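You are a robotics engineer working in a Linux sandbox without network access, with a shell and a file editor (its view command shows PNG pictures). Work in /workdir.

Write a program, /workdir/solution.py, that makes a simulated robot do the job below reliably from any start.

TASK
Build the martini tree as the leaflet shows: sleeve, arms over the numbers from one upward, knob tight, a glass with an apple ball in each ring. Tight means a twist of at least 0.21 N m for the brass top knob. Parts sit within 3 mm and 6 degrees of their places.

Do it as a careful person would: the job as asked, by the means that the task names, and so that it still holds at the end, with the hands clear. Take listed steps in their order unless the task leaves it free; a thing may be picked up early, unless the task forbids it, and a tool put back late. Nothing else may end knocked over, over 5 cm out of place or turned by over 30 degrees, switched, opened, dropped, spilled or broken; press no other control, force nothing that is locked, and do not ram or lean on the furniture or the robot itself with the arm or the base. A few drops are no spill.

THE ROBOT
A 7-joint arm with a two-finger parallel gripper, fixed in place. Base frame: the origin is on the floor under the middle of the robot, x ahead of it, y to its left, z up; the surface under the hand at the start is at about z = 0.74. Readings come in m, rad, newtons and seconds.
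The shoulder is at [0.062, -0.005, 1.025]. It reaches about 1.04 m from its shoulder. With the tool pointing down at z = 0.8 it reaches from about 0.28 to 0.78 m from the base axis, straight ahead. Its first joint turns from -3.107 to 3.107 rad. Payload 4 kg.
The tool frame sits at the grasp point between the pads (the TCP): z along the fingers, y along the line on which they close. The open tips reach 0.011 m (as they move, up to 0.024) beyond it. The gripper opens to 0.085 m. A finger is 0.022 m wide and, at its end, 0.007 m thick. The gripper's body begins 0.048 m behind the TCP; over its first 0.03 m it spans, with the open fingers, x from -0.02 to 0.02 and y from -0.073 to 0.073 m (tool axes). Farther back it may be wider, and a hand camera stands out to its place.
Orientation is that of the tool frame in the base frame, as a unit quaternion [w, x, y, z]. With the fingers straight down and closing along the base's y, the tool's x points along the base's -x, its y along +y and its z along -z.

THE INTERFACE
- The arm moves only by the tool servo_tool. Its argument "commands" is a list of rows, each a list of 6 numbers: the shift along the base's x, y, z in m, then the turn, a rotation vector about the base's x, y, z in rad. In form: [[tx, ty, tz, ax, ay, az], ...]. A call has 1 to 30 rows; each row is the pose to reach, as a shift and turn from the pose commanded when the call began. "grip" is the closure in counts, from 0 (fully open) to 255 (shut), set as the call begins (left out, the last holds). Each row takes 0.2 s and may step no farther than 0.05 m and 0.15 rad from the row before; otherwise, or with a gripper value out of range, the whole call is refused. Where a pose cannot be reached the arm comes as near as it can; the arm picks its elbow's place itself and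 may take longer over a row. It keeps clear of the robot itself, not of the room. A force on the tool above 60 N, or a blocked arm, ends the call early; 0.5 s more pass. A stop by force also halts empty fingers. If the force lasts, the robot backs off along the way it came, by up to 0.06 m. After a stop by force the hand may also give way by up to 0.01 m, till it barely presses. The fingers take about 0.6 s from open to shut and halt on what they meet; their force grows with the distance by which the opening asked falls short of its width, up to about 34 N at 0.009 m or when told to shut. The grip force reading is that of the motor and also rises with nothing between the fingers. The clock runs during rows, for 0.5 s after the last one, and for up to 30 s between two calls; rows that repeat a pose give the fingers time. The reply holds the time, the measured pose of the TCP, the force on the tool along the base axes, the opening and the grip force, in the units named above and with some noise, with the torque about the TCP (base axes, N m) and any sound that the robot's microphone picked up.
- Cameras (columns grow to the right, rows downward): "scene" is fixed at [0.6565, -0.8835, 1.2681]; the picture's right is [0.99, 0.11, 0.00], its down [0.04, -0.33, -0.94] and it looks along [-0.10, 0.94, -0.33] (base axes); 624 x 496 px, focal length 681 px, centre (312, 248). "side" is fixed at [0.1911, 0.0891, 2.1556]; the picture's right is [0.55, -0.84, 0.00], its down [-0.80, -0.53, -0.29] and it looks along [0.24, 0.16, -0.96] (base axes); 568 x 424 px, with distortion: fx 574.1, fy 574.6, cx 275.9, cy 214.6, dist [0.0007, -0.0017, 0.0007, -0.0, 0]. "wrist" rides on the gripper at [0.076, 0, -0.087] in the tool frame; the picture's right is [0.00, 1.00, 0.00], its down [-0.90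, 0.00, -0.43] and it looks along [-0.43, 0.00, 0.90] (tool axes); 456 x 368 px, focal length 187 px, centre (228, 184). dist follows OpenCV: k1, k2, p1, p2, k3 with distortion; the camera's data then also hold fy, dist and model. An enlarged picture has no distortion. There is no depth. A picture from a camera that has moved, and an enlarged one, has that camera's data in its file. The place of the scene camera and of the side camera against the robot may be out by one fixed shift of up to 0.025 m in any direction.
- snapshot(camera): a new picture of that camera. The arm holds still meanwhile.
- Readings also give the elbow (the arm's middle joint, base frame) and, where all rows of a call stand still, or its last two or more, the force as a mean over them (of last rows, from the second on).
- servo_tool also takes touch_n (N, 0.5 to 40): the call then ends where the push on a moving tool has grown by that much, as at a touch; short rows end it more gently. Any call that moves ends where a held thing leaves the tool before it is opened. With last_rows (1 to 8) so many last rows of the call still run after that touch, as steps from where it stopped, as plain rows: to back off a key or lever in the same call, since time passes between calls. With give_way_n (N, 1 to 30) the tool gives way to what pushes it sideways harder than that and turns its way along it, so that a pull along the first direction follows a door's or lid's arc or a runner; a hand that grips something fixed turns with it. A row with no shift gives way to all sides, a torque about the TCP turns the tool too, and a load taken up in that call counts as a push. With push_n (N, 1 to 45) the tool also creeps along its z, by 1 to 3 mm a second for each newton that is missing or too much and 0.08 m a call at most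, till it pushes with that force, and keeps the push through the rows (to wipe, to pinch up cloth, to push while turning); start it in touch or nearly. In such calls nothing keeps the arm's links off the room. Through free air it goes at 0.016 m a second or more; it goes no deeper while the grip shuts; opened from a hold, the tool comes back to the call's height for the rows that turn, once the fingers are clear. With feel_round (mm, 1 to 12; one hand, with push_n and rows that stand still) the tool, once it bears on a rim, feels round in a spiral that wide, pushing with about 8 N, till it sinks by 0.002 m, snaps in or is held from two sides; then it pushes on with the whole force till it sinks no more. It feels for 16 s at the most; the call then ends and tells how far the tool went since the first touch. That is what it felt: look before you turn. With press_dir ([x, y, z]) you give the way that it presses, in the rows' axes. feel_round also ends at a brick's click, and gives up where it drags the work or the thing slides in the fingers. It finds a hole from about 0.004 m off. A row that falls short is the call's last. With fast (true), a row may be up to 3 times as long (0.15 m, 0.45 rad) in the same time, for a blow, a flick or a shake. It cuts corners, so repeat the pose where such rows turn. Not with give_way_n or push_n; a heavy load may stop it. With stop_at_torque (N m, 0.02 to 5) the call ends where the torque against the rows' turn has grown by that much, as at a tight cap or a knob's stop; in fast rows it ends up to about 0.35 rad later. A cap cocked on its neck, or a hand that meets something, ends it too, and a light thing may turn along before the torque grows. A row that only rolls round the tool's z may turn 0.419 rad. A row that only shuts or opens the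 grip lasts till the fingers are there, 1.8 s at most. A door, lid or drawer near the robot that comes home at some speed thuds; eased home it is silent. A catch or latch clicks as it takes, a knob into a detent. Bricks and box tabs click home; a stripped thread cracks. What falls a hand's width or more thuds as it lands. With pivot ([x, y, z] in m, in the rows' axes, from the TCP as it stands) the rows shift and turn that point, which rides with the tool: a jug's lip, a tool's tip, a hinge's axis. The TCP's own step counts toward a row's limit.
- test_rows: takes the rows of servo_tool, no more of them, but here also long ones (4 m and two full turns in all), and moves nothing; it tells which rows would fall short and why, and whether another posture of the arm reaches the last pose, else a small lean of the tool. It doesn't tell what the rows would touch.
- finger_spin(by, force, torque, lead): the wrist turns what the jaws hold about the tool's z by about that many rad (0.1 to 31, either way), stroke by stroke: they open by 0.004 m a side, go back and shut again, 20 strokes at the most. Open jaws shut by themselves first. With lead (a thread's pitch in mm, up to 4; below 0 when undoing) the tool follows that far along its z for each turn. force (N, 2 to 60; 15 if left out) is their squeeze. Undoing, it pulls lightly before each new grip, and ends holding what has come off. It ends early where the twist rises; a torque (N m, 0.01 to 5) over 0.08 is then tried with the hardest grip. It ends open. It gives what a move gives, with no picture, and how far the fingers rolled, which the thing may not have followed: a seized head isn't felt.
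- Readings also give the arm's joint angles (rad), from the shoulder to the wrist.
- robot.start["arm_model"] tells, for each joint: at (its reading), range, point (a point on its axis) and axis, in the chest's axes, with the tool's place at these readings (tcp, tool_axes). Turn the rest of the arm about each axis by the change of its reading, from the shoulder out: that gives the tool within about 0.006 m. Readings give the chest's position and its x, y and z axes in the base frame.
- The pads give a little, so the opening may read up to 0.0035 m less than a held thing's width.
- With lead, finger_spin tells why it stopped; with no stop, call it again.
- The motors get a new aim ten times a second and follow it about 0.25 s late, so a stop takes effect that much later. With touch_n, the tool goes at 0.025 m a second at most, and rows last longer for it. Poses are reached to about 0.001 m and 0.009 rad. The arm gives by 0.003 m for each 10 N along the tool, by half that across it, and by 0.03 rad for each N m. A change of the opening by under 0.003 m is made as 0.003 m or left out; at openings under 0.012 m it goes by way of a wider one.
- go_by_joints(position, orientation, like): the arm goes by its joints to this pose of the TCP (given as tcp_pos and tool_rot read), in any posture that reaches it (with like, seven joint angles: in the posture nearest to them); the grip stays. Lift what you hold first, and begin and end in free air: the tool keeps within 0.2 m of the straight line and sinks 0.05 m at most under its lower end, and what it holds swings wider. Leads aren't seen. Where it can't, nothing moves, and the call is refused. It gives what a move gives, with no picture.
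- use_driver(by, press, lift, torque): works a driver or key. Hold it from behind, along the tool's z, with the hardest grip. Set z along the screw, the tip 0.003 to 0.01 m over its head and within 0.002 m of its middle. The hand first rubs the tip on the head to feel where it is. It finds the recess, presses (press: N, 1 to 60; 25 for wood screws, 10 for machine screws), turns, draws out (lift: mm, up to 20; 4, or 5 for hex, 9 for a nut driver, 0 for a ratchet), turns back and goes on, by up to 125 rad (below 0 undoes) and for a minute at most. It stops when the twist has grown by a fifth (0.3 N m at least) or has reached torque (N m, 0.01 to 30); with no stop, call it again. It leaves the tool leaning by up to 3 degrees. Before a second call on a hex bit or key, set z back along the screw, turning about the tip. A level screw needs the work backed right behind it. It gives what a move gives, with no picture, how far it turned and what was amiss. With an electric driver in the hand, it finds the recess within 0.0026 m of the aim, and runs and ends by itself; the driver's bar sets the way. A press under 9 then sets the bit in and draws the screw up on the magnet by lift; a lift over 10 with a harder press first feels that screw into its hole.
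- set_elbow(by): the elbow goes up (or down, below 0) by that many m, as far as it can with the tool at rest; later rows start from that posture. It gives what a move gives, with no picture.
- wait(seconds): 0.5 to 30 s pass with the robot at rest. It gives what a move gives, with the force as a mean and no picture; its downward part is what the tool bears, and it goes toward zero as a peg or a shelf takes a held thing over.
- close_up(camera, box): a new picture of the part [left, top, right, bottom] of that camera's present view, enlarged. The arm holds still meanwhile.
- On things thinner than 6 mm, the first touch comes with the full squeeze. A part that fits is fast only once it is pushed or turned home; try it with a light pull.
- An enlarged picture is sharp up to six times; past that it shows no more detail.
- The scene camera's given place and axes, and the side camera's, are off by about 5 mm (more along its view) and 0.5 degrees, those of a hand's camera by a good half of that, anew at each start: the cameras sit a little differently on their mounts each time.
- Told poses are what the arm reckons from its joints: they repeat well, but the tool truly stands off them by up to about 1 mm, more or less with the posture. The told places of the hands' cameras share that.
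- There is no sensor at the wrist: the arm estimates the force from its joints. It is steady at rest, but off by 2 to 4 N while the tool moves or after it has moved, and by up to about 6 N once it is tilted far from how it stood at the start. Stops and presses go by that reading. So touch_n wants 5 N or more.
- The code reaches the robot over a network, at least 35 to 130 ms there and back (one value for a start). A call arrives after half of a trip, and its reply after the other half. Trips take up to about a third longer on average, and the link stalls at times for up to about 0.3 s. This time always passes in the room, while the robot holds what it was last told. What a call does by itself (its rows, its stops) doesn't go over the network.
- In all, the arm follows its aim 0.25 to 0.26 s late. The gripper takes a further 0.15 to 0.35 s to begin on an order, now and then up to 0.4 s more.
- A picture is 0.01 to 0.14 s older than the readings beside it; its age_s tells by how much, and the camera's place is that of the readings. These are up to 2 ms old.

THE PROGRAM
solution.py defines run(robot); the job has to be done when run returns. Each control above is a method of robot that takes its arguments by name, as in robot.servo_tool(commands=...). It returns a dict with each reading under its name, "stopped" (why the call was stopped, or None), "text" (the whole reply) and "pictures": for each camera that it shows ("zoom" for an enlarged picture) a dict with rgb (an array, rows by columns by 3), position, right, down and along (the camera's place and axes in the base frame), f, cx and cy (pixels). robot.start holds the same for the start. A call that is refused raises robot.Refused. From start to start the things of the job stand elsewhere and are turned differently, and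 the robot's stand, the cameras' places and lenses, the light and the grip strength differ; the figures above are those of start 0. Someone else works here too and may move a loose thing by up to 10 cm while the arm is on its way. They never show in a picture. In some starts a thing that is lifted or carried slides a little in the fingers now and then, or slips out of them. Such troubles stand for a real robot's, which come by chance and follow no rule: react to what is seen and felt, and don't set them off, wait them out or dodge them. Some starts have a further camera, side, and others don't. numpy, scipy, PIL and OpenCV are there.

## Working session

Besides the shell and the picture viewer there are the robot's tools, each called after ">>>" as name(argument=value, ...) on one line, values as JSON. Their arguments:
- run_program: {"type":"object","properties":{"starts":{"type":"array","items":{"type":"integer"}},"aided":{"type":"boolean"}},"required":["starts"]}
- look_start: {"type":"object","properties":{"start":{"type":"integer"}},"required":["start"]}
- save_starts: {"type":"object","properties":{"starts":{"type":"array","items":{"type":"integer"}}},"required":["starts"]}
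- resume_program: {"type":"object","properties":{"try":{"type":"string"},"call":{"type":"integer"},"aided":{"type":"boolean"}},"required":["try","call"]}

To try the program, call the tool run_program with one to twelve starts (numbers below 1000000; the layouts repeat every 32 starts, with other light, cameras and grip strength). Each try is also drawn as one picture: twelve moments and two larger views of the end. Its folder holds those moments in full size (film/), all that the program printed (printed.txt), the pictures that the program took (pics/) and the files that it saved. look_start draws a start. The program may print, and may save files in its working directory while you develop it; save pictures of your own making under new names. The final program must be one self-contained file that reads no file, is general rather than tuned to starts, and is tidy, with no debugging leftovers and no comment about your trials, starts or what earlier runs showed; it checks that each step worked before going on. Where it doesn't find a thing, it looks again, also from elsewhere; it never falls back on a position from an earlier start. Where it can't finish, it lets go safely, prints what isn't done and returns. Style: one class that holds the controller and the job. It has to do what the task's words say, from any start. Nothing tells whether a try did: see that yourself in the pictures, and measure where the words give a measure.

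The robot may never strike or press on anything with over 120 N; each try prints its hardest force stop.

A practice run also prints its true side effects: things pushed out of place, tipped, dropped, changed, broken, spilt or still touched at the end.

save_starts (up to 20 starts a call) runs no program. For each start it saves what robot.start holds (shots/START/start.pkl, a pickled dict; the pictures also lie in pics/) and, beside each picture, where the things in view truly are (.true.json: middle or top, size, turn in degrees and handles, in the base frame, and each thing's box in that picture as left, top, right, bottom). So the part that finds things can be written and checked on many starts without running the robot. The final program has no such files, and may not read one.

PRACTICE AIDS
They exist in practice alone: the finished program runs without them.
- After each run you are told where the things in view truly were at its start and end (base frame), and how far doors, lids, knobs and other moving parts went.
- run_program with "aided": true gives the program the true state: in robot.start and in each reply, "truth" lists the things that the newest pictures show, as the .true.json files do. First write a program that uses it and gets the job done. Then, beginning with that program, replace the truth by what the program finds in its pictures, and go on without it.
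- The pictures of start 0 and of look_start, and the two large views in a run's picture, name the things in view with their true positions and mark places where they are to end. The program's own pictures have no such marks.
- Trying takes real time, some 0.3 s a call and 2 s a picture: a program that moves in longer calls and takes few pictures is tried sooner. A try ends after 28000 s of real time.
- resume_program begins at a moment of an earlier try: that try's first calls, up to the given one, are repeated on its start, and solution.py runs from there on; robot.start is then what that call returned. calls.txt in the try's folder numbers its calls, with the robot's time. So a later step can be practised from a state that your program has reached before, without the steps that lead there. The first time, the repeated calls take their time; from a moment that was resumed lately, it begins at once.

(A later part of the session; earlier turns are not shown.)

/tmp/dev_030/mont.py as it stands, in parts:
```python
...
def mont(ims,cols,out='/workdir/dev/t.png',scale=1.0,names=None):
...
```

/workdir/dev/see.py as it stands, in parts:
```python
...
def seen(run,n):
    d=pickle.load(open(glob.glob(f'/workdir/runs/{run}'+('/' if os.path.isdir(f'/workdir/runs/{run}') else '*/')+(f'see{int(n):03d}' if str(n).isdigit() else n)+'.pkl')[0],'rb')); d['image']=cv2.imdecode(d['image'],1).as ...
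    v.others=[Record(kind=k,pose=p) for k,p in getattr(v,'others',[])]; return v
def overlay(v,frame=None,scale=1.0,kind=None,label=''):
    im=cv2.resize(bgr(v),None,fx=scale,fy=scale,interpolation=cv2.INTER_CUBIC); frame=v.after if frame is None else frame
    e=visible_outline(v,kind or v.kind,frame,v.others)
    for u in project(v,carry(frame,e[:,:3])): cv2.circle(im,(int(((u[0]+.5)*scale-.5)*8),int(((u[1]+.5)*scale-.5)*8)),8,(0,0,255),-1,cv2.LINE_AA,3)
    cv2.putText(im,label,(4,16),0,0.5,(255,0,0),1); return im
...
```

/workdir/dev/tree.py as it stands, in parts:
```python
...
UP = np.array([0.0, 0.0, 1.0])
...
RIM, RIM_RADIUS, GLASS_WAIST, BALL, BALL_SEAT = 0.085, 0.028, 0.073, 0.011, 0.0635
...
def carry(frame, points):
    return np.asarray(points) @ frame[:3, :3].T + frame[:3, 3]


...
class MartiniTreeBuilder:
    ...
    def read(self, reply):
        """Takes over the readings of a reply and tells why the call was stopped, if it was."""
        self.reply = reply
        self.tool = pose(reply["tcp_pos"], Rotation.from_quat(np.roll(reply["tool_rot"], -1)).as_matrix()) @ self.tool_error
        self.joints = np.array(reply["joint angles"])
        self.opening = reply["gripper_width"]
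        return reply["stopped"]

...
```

```bash
cd /workdir; export OMP_NUM_THREADS=1; dev/lg 038_start2 960 1000 170; python dev/see.py 038_start2 165-168; cat dev/dbg.py | head -120; cat /tmp/c_flip.py
```

```text
 963 1625.2 sv [0. 0. 0. 0. 0. 0.] {'grip': 51} -> p[249. 600.4 859.5] F[-2. -0.8 -0.2] w68.8/0
 966 1626.0 SEE 162 glass 0.68 d[-1.3 -0.7 -2.4] r[-0.1 0.3 -0.2] at[160.3 573.4 757.1] tilt 83.9
 967 1626.0 sv [ -8.6 10.9 -56.3 -2. 8.9 1.2] {'touch_n': 8} -> p[240.7 611.3 803.1] F[ 0. -1. 1.] w68.8/0
 969 1629.9 SEE 163 glass 0.58 d[-0.3 0. -0.2] r[ 0. -0. -0.] at[160. 573.5 756.8] tilt 83.8
 970 1629.9 sv [ -3.8 5.4 -24.3 0.8 -2. -2.1] {'touch_n': 8} -> p[237.1 616.8 778.5] F[-1.5 -1. 2.9] w68.8/0
 971 1632.2 sv [0. 0. 0. 0. 0. 0.] {'grip': 110} -> p[237.2 616.9 778.8] F[-1.4 -1. 3. ] w55.5/20
 972 1633.7 sv [ 11.4 -17.2 77.1 -1.4 5. 3.8] {} -> p[247.9 599. 855.7] F[-0.5 -0.1 -1. ] w55.5/19
 973 1635.9 SEE 164 glass(held) 0.72 d[-0.5 0.8 -0.7] r[-0.1 0.2 0.5] at[170.4 555.9 833.2] tilt 84.0
 973 1635.9 CHECKPOINT ck973 STEP glass 4 held glass
 980 1649.3 SEE 165 glass(held) 0.71 d[-1.2 -0.6 1.6] r[ 0.1 0.3 -0. ] at[451.7 154.6 968.3] tilt 0.3
 982 1649.3 sv [-1.4 35.1 -2.4 -0.9 -5. -1.7] {'touch_n': 8} -> p[ 451.9 176.2 1054.4] F[ 1.6 1.4 -2.7] w55.5/20
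 983 1652.2 sv [ 0.1 0.1 -20.9 -0.3 -1.5 -0.5] {'touch_n': 6} -> p[ 451.8 176.4 1033.3] F[ 0.5 3.1 -1.9] w55.5/20
 984 1653.8 sv [ 0.2 0.1 -18.9 -0.9 1. -0.6] {'touch_n': 5} -> p[ 451.9 176.6 1032.4] F[ 1.3 3.3 -2.2] w55.5/20 STOP row 3: 
 985 1655.0 sv [ 0.4 0.8 1.4 -3.1 3.2 -1.9] {'touch_n': 6} -> p[ 452. 177.3 1033.1] F[ 0.4 2. -3.3] w55.5/20
 986 1656.0 sv [ 0.1 0. -18.8 1.2 -0. 1.3] {'touch_n': 5} -> p[ 451.8 177.6 1032.3] F[ 0.6 3.5 -2.1] w55.5/19 STOP row 3: 
 987 1657.2 sv [-0. -1.7 1.5 2.2 -2.1 4.8] {'touch_n': 6} -> p[ 452.3 176.2 1034. ] F[-1.1 3.1 -4.4] w55.5/19
 988 1658.2 sv [ -0.2 -0.1 -19.1 0.6 -0.1 -1.2] {'touch_n': 5} -> p[ 452.5 176.3 1032.4] F[-0.3 3.4 -2.4] w55.5/20 STOP row 3: 
 989 1659.5 sv [ 1.1 0.6 1.4 4.1 -2.2 -3.5] {'touch_n': 6} -> p[ 452.9 176.5 1033.6] F[ 0.1 2.3 -3.5] w55.5/20
 990 1660.5 sv [ 0.2 0.1 -19. -0.3 1.1 0. ] {'touch_n': 5} -> p[ 453.2 176.8 1032. ] F[ 0.4 1.6 -0.6] w55.5/19 STOP row 3: 
 991 1661.7 sv [-2. 0.6 1.8 -2.4 3.6 3.2] {'touch_n': 6} -> p[ 451.7 176.5 1033.5] F[ 1.5 1.5 -2.8] w55.5/20
 992 1662.8 sv [ -0.2 0.3 -18.9 -0.7 1.1 1. ] {'touch_n': 5} -> p[ 451.7 176.7 1032. ] F[ 0.1 2.2 -3.6] w55.5/20 STOP row 3: 
 993 1664.0 sv [ 1.1 -1.5 1.8 -2.3 2.5 -0.6] {'touch_n': 6} -> p[ 453.3 175.3 1034. ] F[ 0.3 4.9 -4.2] w55.5/20
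 994 1665.0 sv [ -0.2 -0. -19.1 -0.1 -1.7 -0.1] {'touch_n': 5} -> p[ 453.4 175.3 1032. ] F[-0.9 3.9 -1.8] w55.5/20 STOP row 3: 
 995 1666.2 sv [-0.3 2.9 1.8 -0.2 -5.7 -0.5] {'touch_n': 6} -> p[ 452.5 178.6 1034. ] F[ 0.8 1.7 -4.4] w55.5/20
 996 1667.2 sv [ 0.2 -0.1 -19.1 -0.7 1.5 0.2] {'touch_n': 5} -> p[ 452.3 178.8 1031.7] F[ 1.2 4.1 -1.5] w55.5/19 STOP row 3: 
 997 1668.4 sv [-1.7 -2.8 2.1 -3.1 4.2 2. ] {'touch_n': 6} -> p[ 451.5 175. 1033.7] F[ 0.8 3.1 -4.9] w55.5/19
 998 1669.4 sv [ -0.3 0.3 -19. 3.3 -0.5 0.5] {'touch_n': 5} -> p[ 451.3 175.2 1032.1] F[ 1.4 2.6 -2.4] w55.5/19 STOP row 3: 
 998 1670.6 MISHAP the glass does not go in
1000 1671.7 sv [ 1.1 1.5 22.7 9.2 -3.7 2.2] {'touch_n': 8} -> p[ 451.8 177. 1055.1] F[ 1.4 2.6 -4.9] w55.5/19
1000 1673.6 CHECKPOINT ck1000 STEP glass 4 held glass


# ======================================================================================== DEBUG ONLY
import os, pickle, time, traceback, json
np.set_printoptions(precision=1, suppress=True, linewidth=200)


class Proxy:
    def __init__(self, robot, count):
        self._r, self.n, self.start, self.Refused, self.log = robot, count, robot.start, robot.Refused, None
        self.q = robot.start['joint angles']

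    def __getattr__(self, name):
        def call(**k):
            self.n += 1
            try:
                r = getattr(self._r, name)(**k)
            except self.Refused as e:
                self.n -= 1
                self.log(f'  {name} REFUSED {str(e)[:200]} from {np.round(self.q, 2).tolist()} like {np.round(k.get("like", []), 2).tolist()}'); raise
            self.q = r.get('joint angles', self.q)
            if name not in ('close_up', 'snapshot', 'wait'):
                extra = {a: b for a, b in k.items() if a not in ('commands', 'position', 'orientation', 'like')}
                last = np.array(k['commands'][-1]) * 1000 if 'commands' in k else ''
                if 'like' in k: last, extra = np.round(k['like'], 2).tolist(), f"off {abs(np.array(k['like']) - self.q).max():.2f}"
                self.log(f"  {name} {last} {extra} -> p{np.array(r['tcp_pos']) * 1000} F{np.array(r['ft_force'])} T{np.array(r['torque']) * 100} w{r['gripper_width'] * 1000:.1f}/{r['grip_force']:.0f}"
                         + (f" STOP {r['stopped']}" if r['stopped'] else ''))
                told = [l for l in r['text'].splitlines() if l.strip() and l.split(':')[0].strip() not in
                        ('clock', 'tcp_pos', 'tool_rot', 'ft_force', 'torque', 'gripper_width', 'grip_force', 'joint angles', 'elbow', 'chest position', 'chest axes', 'mean force', "joints allow a turn about the tool's z of")]
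                if told: self.log('     TEXT ' + ' | '.join(told)[:500])
            return r
        return call


class Debug(MartiniTreeBuilder):
    SKIP = ('robot', 'file', 't0')

    def __init__(self, robot, resume=None):
        self.file, self.t0, self.shots, self.done = open('log.txt', 'w'), time.time(), 0, 0
        proxy = Proxy(robot, 0); proxy.log = self.log
        if resume:
            state = pickle.load(open(resume, 'rb')); proxy.n = state.pop('calls'); vars(self).update(state)
            self.robot = proxy; self.read(robot.start); self.lag = np.zeros(6)
            for k, v in dict(in_doubt=False, way_out=None, tight=any(t.kind == 'knob' for t in self.mounted), reviewed=False, setbacks=0, mendings=0).items(): vars(self).setdefault(k, v)
            if self.held: vars(self.held).setdefault('setbacks', 0)
        else:
            super().__init__(proxy)

    def log(self, text):
        self.file.write(f"{self.robot.n:4d} {self.reply['clock']:6.1f} {text}\n"); self.file.flush()

    def checkpoint(self, name=''):
        state = {k: v for k, v in vars(self).items() if k not in self.SKIP}; state['calls'] = self.robot.n
        state['lens'] = {**self.lens, 'rgb': np.zeros((368, 456, 0))}; state['reply'] = {k: v for k, v in self.reply.items() if k != 'pictures'}
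        pickle.dump(state, open(f'ck{self.robot.n}.pkl', 'wb')); self.log(f'CHECKPOINT ck{self.robot.n} {name} real {time.time() - self.t0:.0f} cpu {time.process_time():.0f}')

    def dump(self, view, name, **more):
        d = {k: v for k, v in vars(view).items() if k not in ('edges', 'planes')}
        d['image'] = cv2.imencode('.jpg', view.image.clip(0, 255).astype(np.uint8), [cv2.IMWRITE_JPEG_QUALITY, 97, cv2.IMWRITE_JPEG_SAMPLING_FACTOR, cv2.IMWRITE_JPEG_SAMPLING_FACTOR_444])[1]
        pickle.dump({**d, **more}, open(name + '.pkl', 'wb'))

    def measure(self, thing, views, *a, **k):
        before = thing.pose.copy()
        ok = super().measure(thing, views, *a, **k)
        self.shots += 1
        d = difference(before, thing.pose)
        self.log(f"SEE {self.shots} {thing.kind}{'(held)' if thing is self.held else ''} {thing.score:.2f} {'' if ok else 'NOT THERE'} d{(carry(thing.pose, MIDDLE[thing.kind] if thing.kind != 'arm' else (0, 0, 0)) - carry(before, MIDDLE[thing.kind] if thing.kind != 'arm' else (0, 0, 0))) * 1000} r{d[3:] / DEG} at{thing.pose[:3, 3] * 1000} tilt {np.degrees(np.arccos(min(1, thing.pose[2, 2]))):.1f}")
        others = [(o.kind, o.pose if o is not self.held else self.tool @ o.grip) for o in self.tree() + self.loose + [self.held] if o and o is not thing]
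        self.dump(views[-1], f'see{self.shots:03d}', kind=thing.kind, before=before, after=thing.pose, score=thing.score, others=others, args=(a, k))
        return ok

    def take_stock(self, views, *a):
        for i, v in enumerate(views): self.dump(v, f'surv{self.robot.n}_{i}')
        found = super().take_stock(views, *a)
        self.log(f'STOCK {len(found)} ' + ' '.join(f'{t.kind[0]}{t.score:.2f}{(middle(t) * 1000).round()}<{np.degrees(np.arccos(min(1, t.pose[2, 2]))):.0f}' for t in found))
        return found

    def mend(self, thing):
        self.log(f'MEND {thing.kind} {thing.number} tilt {np.degrees(np.arccos(thing.pose[2, 2])):.1f}'); super().mend(thing)

    def pick(self, plan):
        g = inv(plan.path[-1]) @ plan.thing.pose
        self.log(f"PICK {plan.thing.kind} at {middle(plan.thing) * 1000} cost {plan.cost:.1f} lean {np.degrees(np.arctan2(g[0, 2], -g[2, 2])):.0f} {'' if not plan.placing.goal.ways else 'to park' if plan.placing.goal.ways is PARKED else 'to turn'}")
        super().pick(plan)

    def advance(self):
        step = '%s %d' % (self.undone() + [('end', 0)])[0]
        if step == CONFIG.get('until'): raise SystemError('until')
        self.checkpoint(f"STEP {step} {'held ' + self.held.kind if self.held else ''}")
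        super().advance()


def run(robot):
    builder = Debug(robot, CONFIG.get('resume'))
    try:
        exec(CONFIG.get('code', 'builder.build()'), globals() | {'builder': builder, 'b': builder})
    except Exception:
        builder.log(traceback.format_exc()); print(traceback.format_exc()[-300:])
    truth = builder.robot._r.snapshot(camera='scene').get('truth')
    if truth:
        builder.log('TRUTH ' + json.dumps([(t['name'].split()[-1], t['centre'], t['yaw'], t['tilt'], t['foot_top_z']) for t in truth]))
    print(f'real {time.time() - builder.t0:.0f} cpu {time.process_time():.0f} calls {builder.robot.n}')
while b.undone()[0] != ('arm', 4) or b.held or b.in_doubt:
    try: b.advance()
    except Mishap as m:
        b.log(f'MISHAP {m}'); b.back_out()
for attempt in range(4):
    try:
        if b.disc is None: b.find_base()
        if b.in_doubt: b.survey()
        arm = [t for t in b.loose if t.kind == 'arm'][0]
        if arm.pose[2, 2] < -0.5: break
        g = b.parking('arm', None, {'arm': [(180, 75, 18), (180, 60, 18)]}); g.lean = 1.4
        plan = b.plan_pick(arm, g)
        if not plan: break
        b.log('FLIP')
        b.pick(plan)
        p = b.plan_placing(b.held, b.held.grip, b.held.width, g, b.joints) or plan.placing
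        b.travel(p.path[0], p.joints[0]); b.way_out = b.tool
        b.park(p)
    except Mishap as m:
        b.log(f'FLIPMISHAP {m}'); b.back_out()
    b.in_doubt = True
b.setbacks = 0
b.build()
```

View /workdir/dev/t.png

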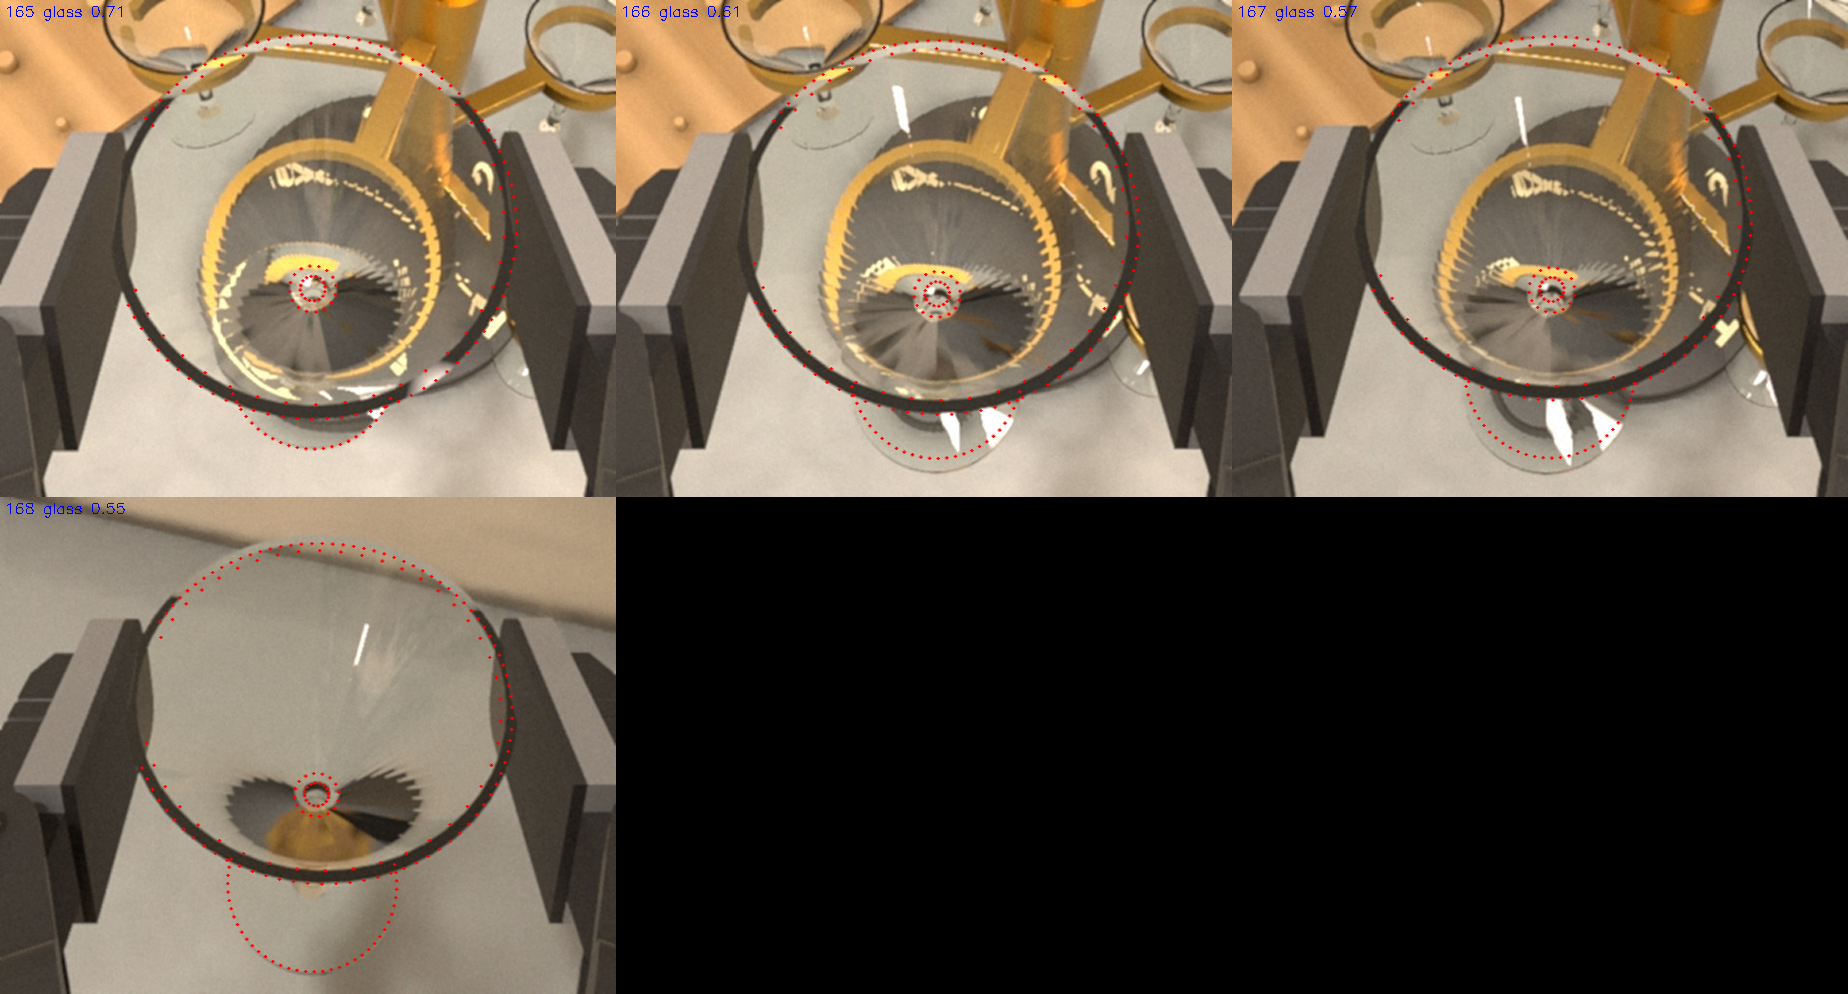

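```bash
cd /workdir; ls runs/038_start2 | head -30; ls runs/038_start2/pics | wc -l; grep -n "^ *9[78][0-9] \|^98[0-4]" runs/038_start2/calls.txt | cut -c1-200; cat dev/replay.py; dev/lg 038_start2 1000 1100 150 | grep -v " sv "
```

```text
calls.txt
ck0.pkl
ck1000.pkl
ck1024.pkl
ck1048.pkl
ck1057.pkl
ck106.pkl
ck1072.pkl
ck1087.pkl
ck1099.pkl
ck1113.pkl
ck1123.pkl
ck1138.pkl
ck1148.pkl
ck1163.pkl
ck1174.pkl
ck1190.pkl
ck1201.pkl
ck121.pkl
ck1218.pkl
ck1229.pkl
ck142.pkl
ck159.pkl
ck17.pkl
ck170.pkl
ck184.pkl
ck202.pkl
ck217.pkl
ck234.pkl
ck250.pkl
1230
970:970 1632.2 s servo_tool
971:971 1633.7 s servo_tool
972:972 1635.9 s servo_tool
973:973 1636.0 s close_up
974:974 1637.7 s go_by_joints
975:975 1642.1 s go_by_joints
976:976 1646.8 s go_by_joints
977:977 1646.9 s snapshot
978:978 1648.2 s go_by_joints
979:979 1649.3 s wait
980:980 1649.4 s close_up
981:981 1649.9 s close_up
982:982 1652.2 s servo_tool
983:983 1653.8 s servo_tool
984:984 1655.0 s servo_tool
985:985 1656.0 s servo_tool
986:986 1657.2 s servo_tool
987:987 1658.2 s servo_tool
988:988 1659.5 s servo_tool
989:989 1660.5 s servo_tool
# exec: load(run, ck) -> builder on the kinematic stand-in
exec(open('/workdir/dev/see.py').read().split("if __name__")[0]); exec(open('/workdir/dev/fake.py').read())
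def at(run,n,verbose=False):
    st=pickle.load(open(glob.glob(f'/workdir/runs/{run}*/ck{n}.pkl')[0],'rb')); f=Fake(0,verbose); b=MartiniTreeBuilder(f); vars(b).update(st); b.t0=0
    f.q=b.joints.copy(); f.w=b.opening; b.watch_base=lambda *a,**k:None; b.log=lambda *a:None
    return b
1000 1673.6 CHECKPOINT ck1000 STEP glass 4 held glass
1004 1675.9 SEE 166 glass(held) 0.61 d[ 0.1 -0.7 -0.8] r[-1.7 0.1 -0. ] at[453.2 153. 966. ] tilt 1.7
1022 1698.1 MISHAP the glass does not go in
1024 1701.0 CHECKPOINT ck1024 STEP glass 4 held glass
1028 1703.3 SEE 167 glass(held) 0.57 d[-0.2 -0.9 -0. ] r[-1.7 0.2 0. ] at[452. 152.5 966.3] tilt 1.7
1046 1725.5 MISHAP the glass does not go in
1048 1728.4 CHECKPOINT ck1048 STEP glass 4 held glass
1053 1736.0 SEE 168 glass(held) 0.55 d[ 0.4 -0.3 -1.7] r[-2.7 -2.8 0.1] at[208.2 594.4 797.6] tilt 3.9
1057 1742.9 SEE 169 glass 0.64 d[2.9 0.3 0.6] r[-0.1 0.2 4.8] at[208.1 597. 739.8] tilt 0.1
1057 1742.9 CHECKPOINT ck1057 STEP glass 4 
1057 1742.9 PICK glass at [208. 597.2 789.8] cost 0.9 lean 12 
1065 1750.0 SEE 170 glass 0.83 d[ 1.1 -0.6 -1.4] r[-0.2 -0.2 0. ] at[209.3 596.3 738.4] tilt 0.4
1068 1753.7 SEE 171 glass 0.70 d[0.2 0.1 0.3] r[-0.2 -0.2 0. ] at[209.7 596.2 738.7] tilt 0.7
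1072 1759.5 SEE 172 glass(held) 0.73 d[-0.9 -1. -0.2] r[0.6 0.2 0. ] at[208.8 595.8 818.2] tilt 0.3
1072 1759.5 CHECKPOINT ck1072 STEP glass 4 held glass
1077 1779.3 SEE 173 glass(held) 0.60 d[-1.8 2. -1.8] r[-0.8 0.6 0. ] at[457.5 224.4 964. ] tilt 1.0
1078 1779.3 SEE 174 arm 0.87 d[-0.3 -0.4 0.1] r[-0.1 0. -0.2] at[485.5 266.7 933.6] tilt 0.3
1083 1789.2 SEE 175 glass(held) 0.62 d[-0.4 0.4 -0.6] r[ 0.4 -1.9 0. ] at[451.9 190. 879.4] tilt 2.1
1087 1794.3 SEE 176 glass 0.78 d[-1. 0. 0.6] r[-0.2 1.3 -0. ] at[448.1 189.1 868.8] tilt 1.3
1087 1794.3 CHECKPOINT ck1087 STEP ball 0 
1099 1824.7 SEE 177 base 0.83 d[ 0. -0.2 0. ] r[ 0. -0. 0.] at[485.3 266.8 738.6] tilt 0.0
1099 1824.7 SEE 178 arm 0.63 d[ 0. 0.2 -0. ] r[0. 0. 0.2] at[485.7 267.5 822.7] tilt 0.3
1099 1824.7 SEE 179 arm 0.60 d[ 0.3 -0.1 0.1] r[ 0. -0. 0.5] at[486.3 266.3 850.5] tilt 0.2
1099 1824.7 SEE 180 arm 0.67 d[0.3 0.4 0.1] r[ 0. -0. 0.9] at[485.6 266.2 878.1] tilt 0.3
1099 1824.7 SEE 181 arm 0.62 d[ 0.2 0.7 -0.1] r[ 0. -0. -0.1] at[485.5 266.5 906.5] tilt 0.4
1099 1824.7 SEE 182 arm 0.67 d[ 0.2 0.5 -0. ] r[-0.1 0. 0.6] at[485.7 267. 933.6] tilt 0.3
1099 1824.7 SEE 183 glass 0.60 d[0.5 0.7 0.9] r[ 0.8 -1.4 0. ] at[549.2 210.2 759.5] tilt 0.7
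1099 1824.7 SEE 184 glass 0.71 d[-0.1 0.5 0.3] r[ 0.1 -0. 0. ] at[559.5 309.4 786.4] tilt 0.5
1099 1824.7 SEE 185 glass 0.67 d[-0.3 0.1 1.2] r[-1.9 0.4 0. ] at[468. 348.7 814.8] tilt 1.2
1099 1824.7 SEE 186 glass 0.68 d[0.4 0.1 0.9] r[-1. -0.3 -0. ] at[401.5 274.5 841.8] tilt 1.2
1099 1824.7 SEE 187 glass 0.64 d[0.6 0.4 1. ] r[-0.4 0.5 0.3] at[448. 189.2 869.7] tilt 1.8
1099 1824.7 SEE 188 ball 0.25 NOT THERE d[0. 0. 0.] r[0. 0. 0.] at[548.5 210.2 823. ] tilt 0.0
1099 1824.7 SEE 189 ball -0.11 NOT THERE d[0. 0. 0.] r[0. 0. 0.] at[559.2 309.9 849.9] tilt 0.0
1099 1824.7 SEE 190 ball 0.21 NOT THERE d[0. 0. 0.] r[0. 0. 0.] at[468.4 350. 878.2] tilt 0.0
1099 1824.7 SEE 191 ball 0.27 NOT THERE d[0. 0. 0.] r[0. 0. 0.] at[401.1 275.7 905.2] tilt 0.0
1099 1824.7 SEE 192 ball 0.10 NOT THERE d[0. 0. 0.] r[0. 0. 0.] at[449.9 189.8 933.2] tilt 0.0
1099 1824.7 CHECKPOINT ck1099 STEP ball 0 
1099 1824.7 PICK ball at [639.9 -10.2 757.7] cost 0.3 lean -0 
```

```bash
cd /workdir; export OMP_NUM_THREADS=1; cat dev/see.py; ls runs/038_start2/pics | sed -n 1,6p; cat dev/p2_see.py | sed -n 1,175p
```

```text
#!/usr/bin/env python3
# see.py RUN n n n ... : montage of measure overlays (red: fitted)
exec(open('/workdir/dev/lib.py').read())
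import pickle
def seen(run,n):
    d=pickle.load(open(glob.glob(f'/workdir/runs/{run}'+('/' if os.path.isdir(f'/workdir/runs/{run}') else '*/')+(f'see{int(n):03d}' if str(n).isdigit() else n)+'.pkl')[0],'rb')); d['image']=cv2.imdecode(d['image'],1).astype(np.float32); v=Record(**d); v.edges,v.noise=edge_field(v.image); v.planes=None
    v.others=[Record(kind=k,pose=p) for k,p in getattr(v,'others',[])]; return v
def overlay(v,frame=None,scale=1.0,kind=None,label=''):
    im=cv2.resize(bgr(v),None,fx=scale,fy=scale,interpolation=cv2.INTER_CUBIC); frame=v.after if frame is None else frame
    e=visible_outline(v,kind or v.kind,frame,v.others)
    for u in project(v,carry(frame,e[:,:3])): cv2.circle(im,(int(((u[0]+.5)*scale-.5)*8),int(((u[1]+.5)*scale-.5)*8)),8,(0,0,255),-1,cv2.LINE_AA,3)
    cv2.putText(im,label,(4,16),0,0.5,(255,0,0),1); return im
if __name__=='__main__':
    run=sys.argv[1]; ns=[]
    for a in sys.argv[2:]: ns+=list(range(int(a.split('-')[0]),int(a.split('-')[-1])+1))
    cols=4 if len(ns)>6 else 3 if len(ns)>2 else 2; sc={4:1.0,3:1.35,2:2.0}[cols]
    mont([overlay(v,scale=sc,label=f'{n} {v.kind} {v.score:.2f}') for n in ns for v in [seen(run,n)]],cols)
000_scene.json
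000_scene.png
000_side.json
000_side.png
000_wrist.json
000_wrist.png


def edge_field(image):
    """The colour gradient with its angle doubled, so that it has no sign, and the level of its noise."""
    smooth = cv2.GaussianBlur(image, (0, 0), 0.7)
    dx, dy = (cv2.Sobel(smooth, cv2.CV_32F, *order, scale=0.125) for order in ((1, 0), (0, 1)))
    field = np.dstack([(dx * dx - dy * dy).sum(2), 2 * (dx * dy).sum(2)])
    strength = np.sqrt(norm(field, axis=2, keepdims=True)) + 1e-6
    return field / strength, 1.0 + 3 * float(np.percentile(strength[::3, ::3], 30))


def edge_planes(view):
    """At half size, for each of eight directions: how much more of an edge is near than for the others."""
    strength = norm(view.edges, axis=2) + 1e-6
    clear = strength ** 2 / (strength ** 2 + view.noise ** 2)
    planes = []
    for angle in np.arange(8) * np.pi / 4:
        aligned = np.maximum(view.edges @ np.float32([np.cos(angle), np.sin(angle)]) / strength, 0) ** 2
        near = cv2.dilate(cv2.blur(clear * aligned, (3, 3)), np.ones((3, 3)))
        planes.append(cv2.GaussianBlur(near, (0, 0), 1.0)[::2, ::2])
    planes = 100 * (planes - np.mean(planes, 0))
    return np.pad(planes.astype(np.int8), ((0, 0), (MARGIN, MARGIN), (MARGIN, MARGIN)))


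def normals_of(view, edges):
    """Pixels and normals in a view of points with tangents."""
    pixels = project(view, edges[..., :3])
    return pixels, unit(project(view, edges[..., :3] + 1e-4 * edges[..., 3:]) - pixels)[..., ::-1] * (-1, 1)


def nearest_edges(view, pixels, normals, reach):
    """The offset along each normal to the most likely edge within reach, and how clear that edge is."""
    step = max(0.5, reach / 12)
    offsets = step * np.arange(-np.ceil(reach / step) - 1, np.ceil(reach / step) + 2)
    along = np.array([-1.2, 0, 1.2])[:, None] * (normals[:, None, ::-1] * (-1, 1))
    grid = pixels[:, None, None] + offsets[:, None, None] * normals[:, None, None] + along[:, None]
    doubled = np.c_[normals[:, 0] ** 2 - normals[:, 1] ** 2, 2 * normals[:, 0] * normals[:, 1]]
    field = sample(view.edges, grid).mean(2)
    slope = np.maximum(np.einsum("ijk,ik->ij", field, doubled), 0) ** 3 / ((field ** 2).sum(2) + 1e-6)
    before, here, after = slope[:, :-2], slope[:, 1:-1], slope[:, 2:]
    weight = np.sqrt(here) * (here >= before) * (here > after) * np.exp(-(offsets[1:-1] / reach) ** 2)
    best = np.arange(len(pixels)), weight.argmax(1)
    between = 0.5 * (before - after)[best] / np.minimum((before - 2 * here + after)[best], -1e-6)
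    strength = here[best] * (weight[best] > 0)
    return offsets[1:-1][best[1]] + step * between.clip(-1, 1), strength ** 2 / (strength ** 2 + view.noise ** 2)


def placed(frame, edges):
    return np.concatenate([carry(frame, edges[..., :3]), edges[..., 3:] @ frame[:3, :3].T], -1)


def visible_outline(view, kind, frame, others=()):
    """The edges of a part that a view shows, in the part's frame."""
    eye = view.camera[:3, 3]
    if not in_sight(view, carry(frame, cloud(kind)[::12])).any():
        return np.zeros((0, 6))
    edges = outline(kind, carry(inv(frame), eye))
    edges = edges[in_sight(view, carry(frame, edges[:, :3]))]
    for other in others:
        if not solid(other.kind, carry(inv(other.pose) @ frame, [MIDDLE[kind]])).any():  # else a ball in its glass
            ends = carry(inv(other.pose) @ frame, edges[:, :3])
            rays = unit(carry(inv(other.pose), eye) - ends)
            size, towards = norm(cloud(other.kind) - MIDDLE[other.kind], axis=1).max(), MIDDLE[other.kind] - ends
            near = norm(np.cross(towards, rays), axis=1) < size
            steps = ((towards * rays).sum(1)[near, None] + np.arange(-size, size, 0.003)).clip(0.002)
            near[near] = solid(other.kind, ends[near, None] + steps[..., None] * rays[near, None], -0.0003).any(1)
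            edges = edges[~near]
    return edges


def adjust(sights, spread, reaches, start=0):
    """The unknowns, each within its spread, that lay outlines on the edges in pictures, and how well they do.

    A sight is a view, outline points, a function of the unknowns that gives the pose of the outline, and
    the play: how far the arm's own error may have moved that one view.  The score is the share of the
    outlines that shows as an edge, less what chance would give.
    """
    sights = [sight for sight in sights if len(sight[1]) > 3]
    count = len(spread)
    spread = np.r_[spread, np.repeat([sight[3] + 1e-7 for sight in sights], 2)]
    unknowns = np.zeros(len(spread))
    unknowns[:count] = start

    def drawn(number):
        view, edges, frame_of, _ = sights[number]
        edges = placed(frame_of(unknowns[:count]), edges)
        pixels, normals = normals_of(view, edges)
        per_metre = view.focal / norm(edges[:, :3].mean(0) - view.camera[:3, 3])
        return pixels, pixels + per_metre * unknowns[count + 2 * number:][:2], normals, per_metre

    for reach in reaches if sights else ():
        rows, offsets, weights, scales = [], [], [], []
        for number, (view, edges, frame_of, _) in enumerate(sights):
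            plain, pixels, normals, per_metre = drawn(number)
            offset, clear = nearest_edges(view, pixels, normals, max(1.5, reach * per_metre))
            moved = [project(view, carry(frame_of(near), edges[:, :3])) for near in unknowns[:count] + 1e-5 * np.eye(count)]
            rows.append(np.c_[((moved - plain) * normals).sum(2).T / 1e-5,
                              np.kron(np.eye(len(sights))[number], per_metre * normals)])
            offsets.append(offset)
            weights.append(clear)
            scales.append(np.full(len(edges), max(0.45, reach * per_metre / 4)))
        rows, offsets, weights, scales = map(np.concatenate, (rows, offsets, weights, scales))
        step = np.zeros(len(spread))
        for widen in (3, 2, 1, 1):
            robust = 0.15 * weights / (scales ** 2 + ((offsets - rows @ step) / widen) ** 2)
            step = np.linalg.solve(rows.T @ (robust[:, None] * rows) + np.diag(spread ** -2.0),
                                   rows.T @ (robust * offsets) - unknowns * spread ** -2.0)
        unknowns += step
    shown = [np.zeros(10)]
    for number, sight in enumerate(sights):
        _, pixels, normals, per_metre = drawn(number)
        along, across = (nearest_edges(sight[0], pixels, way, max(1.5, 0.0005 * per_metre))[1]
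                         for way in (normals, normals[:, ::-1] * (-1, 1)))
        shown.append(along - across)
    return unknowns[:count], np.concatenate(shown).mean()


def fit(kind, expected, views, stages, others, start=np.zeros(6)):
    """Lays a part's outline on the views, in stages that each give the spread of shift and turn, and the reaches."""
    def frame_of(unknowns):
        return shifted(expected, unknowns[:3], unknowns[3:], carry(expected, PIVOT[kind] * UP))

    play = 0.0004 * any(norm(view.tool - views[0].tool) > 0.05 for view in views)
    spread, reaches = stages[-1]
    for spread, reaches in [*stages, (spread, (min(reaches) + 2 * play, min(reaches), 0.0005))]:
        sights = [(view, visible_outline(view, kind, frame_of(start), others), frame_of, play) for view in views]
        start, score = adjust(sights, np.array(spread), reaches, start)
    return Record(pose=frame_of(start), score=score, expected=expected, change=start)


def best_fit(kind, expected, views, spread, reach, others):
    """The best fit near any of the expected poses, of which the first is the most likely.

    As a fit can catch on the wrong one of two close edges, it is tried in several ways and from several places.
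    """
    def merit(found):
        return found.score - 0.004 * ((found.change / spread) ** 2).sum() - 0.08 * (found.expected is not first)

    first, *further = expected
    narrow, wide = (spread, (0.001, 0.0007)), (spread, np.geomspace(reach, 0.001, 5))
    untilted = np.minimum(spread, (1, 1, 1, 0.001, 0.001, 1)), wide[1]
    ways = [(first, [narrow]), (first, [untilted, narrow])] + [(frame, [wide, narrow]) for frame in (first, *further)]
    best = max((fit(kind, frame, views, stages, others) for frame, stages in ways), key=merit)
    hops = np.c_[0.0016 * heading(np.arange(6) * 60 * DEG) @ views[0].camera[:3, :3].T, np.zeros((6, 3))]
    return max([best] + [fit(kind, best.expected, views, [narrow], others, best.change + hop) for hop in hops], key=merit)


def resting_poses(kind, ways):
    """The poses of a part that lies on level ground in one of these ways, with its middle over the origin."""
    poses = []
    for roll, pitch, count in ways[kind]:
        lying = turn("y", pitch * DEG) @ turn("x", roll * DEG) @ pose(-np.array(MIDDLE[kind]))
        lying[2, 3] -= carry(lying, cloud(kind))[:, 2].min()
        poses.extend(turn("z", 2 * np.pi * np.arange(count) / count) @ lying)
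    return np.array(poses)


def scan(kind, rests, spots, views):
    """For each spot on the ground, the resting pose in which the part suits the views best, and how well."""
    scores, counts = np.zeros((len(spots), len(rests))), np.full(len(spots), 0.3)
    size = 0.042 if kind in ("glass", "sleeve") else 0.07  # within a patch all spots share one perspective
    _, patches = np.unique(np.c_[np.floor(spots[:, :2] / size), spots[:, 2]], axis=0, return_inverse=True)
    lift = np.median(rests[:, 2] @ np.r_[MIDDLE[kind], 1]) * UP
    for view in views:
        seen = in_sight(view, spots + lift, border=15, margin=0.004)
        planes = view.planes = edge_planes(view) if view.planes is None else view.planes
        strides = np.array([1, planes.shape[2], planes[0].size])
        for patch in np.unique(patches[seen]):
            members = np.flatnonzero(seen & (patches == patch))
            centre = spots[members].mean(0)
            looks = np.rint(4 * unit(view.camera[:3, 3] - centre - lift) @ rests[:, :3, :3]).astype(int)
            edges = np.array([sketch(kind, *look) for look in looks.tolist()])
            edges = (edges.reshape(len(rests), -1, 3) @ np.swapaxes(rests[:, :3, :3], 1, 2)).reshape(edges.shape)
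            edges[..., :3] += rests[:, None, :3, 3] + centre
            pixels, normals = normals_of(view, edges)
```

```bash
cd /workdir; export OMP_NUM_THREADS=1; cat > dev/t_a.py <<'E'
exec(open('/workdir/dev/see.py').read().split("if __name__")[0])
np.set_printoptions(precision=1,suppress=True,linewidth=200)
ims=[]
for n in (164,165):
    v=seen('038_start2',n)
    g=inv(v.tool)@v.after
    print(n,'lean',np.degrees(np.arctan2(g[0,2],-g[2,2])),'side',np.degrees(g[1,2]),'foot',g[:3,3]*1000,'rim',carry(g,RIM*UP)*1000)
    ims.append(cv2.resize(bgr(v),None,fx=2,fy=2,interpolation=cv2.INTER_CUBIC)); ims.append(overlay(v,scale=2))
mont(ims,2)
E
python dev/t_a.py
```

```text
164 lean 59.87381030369304 side -0.26293630099866305 foot [-73.5  -0.6  55.8] rim [ 0.  -1.  13.1]
165 lean 59.80590852419172 side 0.0005627057470195834 foot [-72.4  -2.   54.5] rim [ 1.1 -2.  11.8]
```

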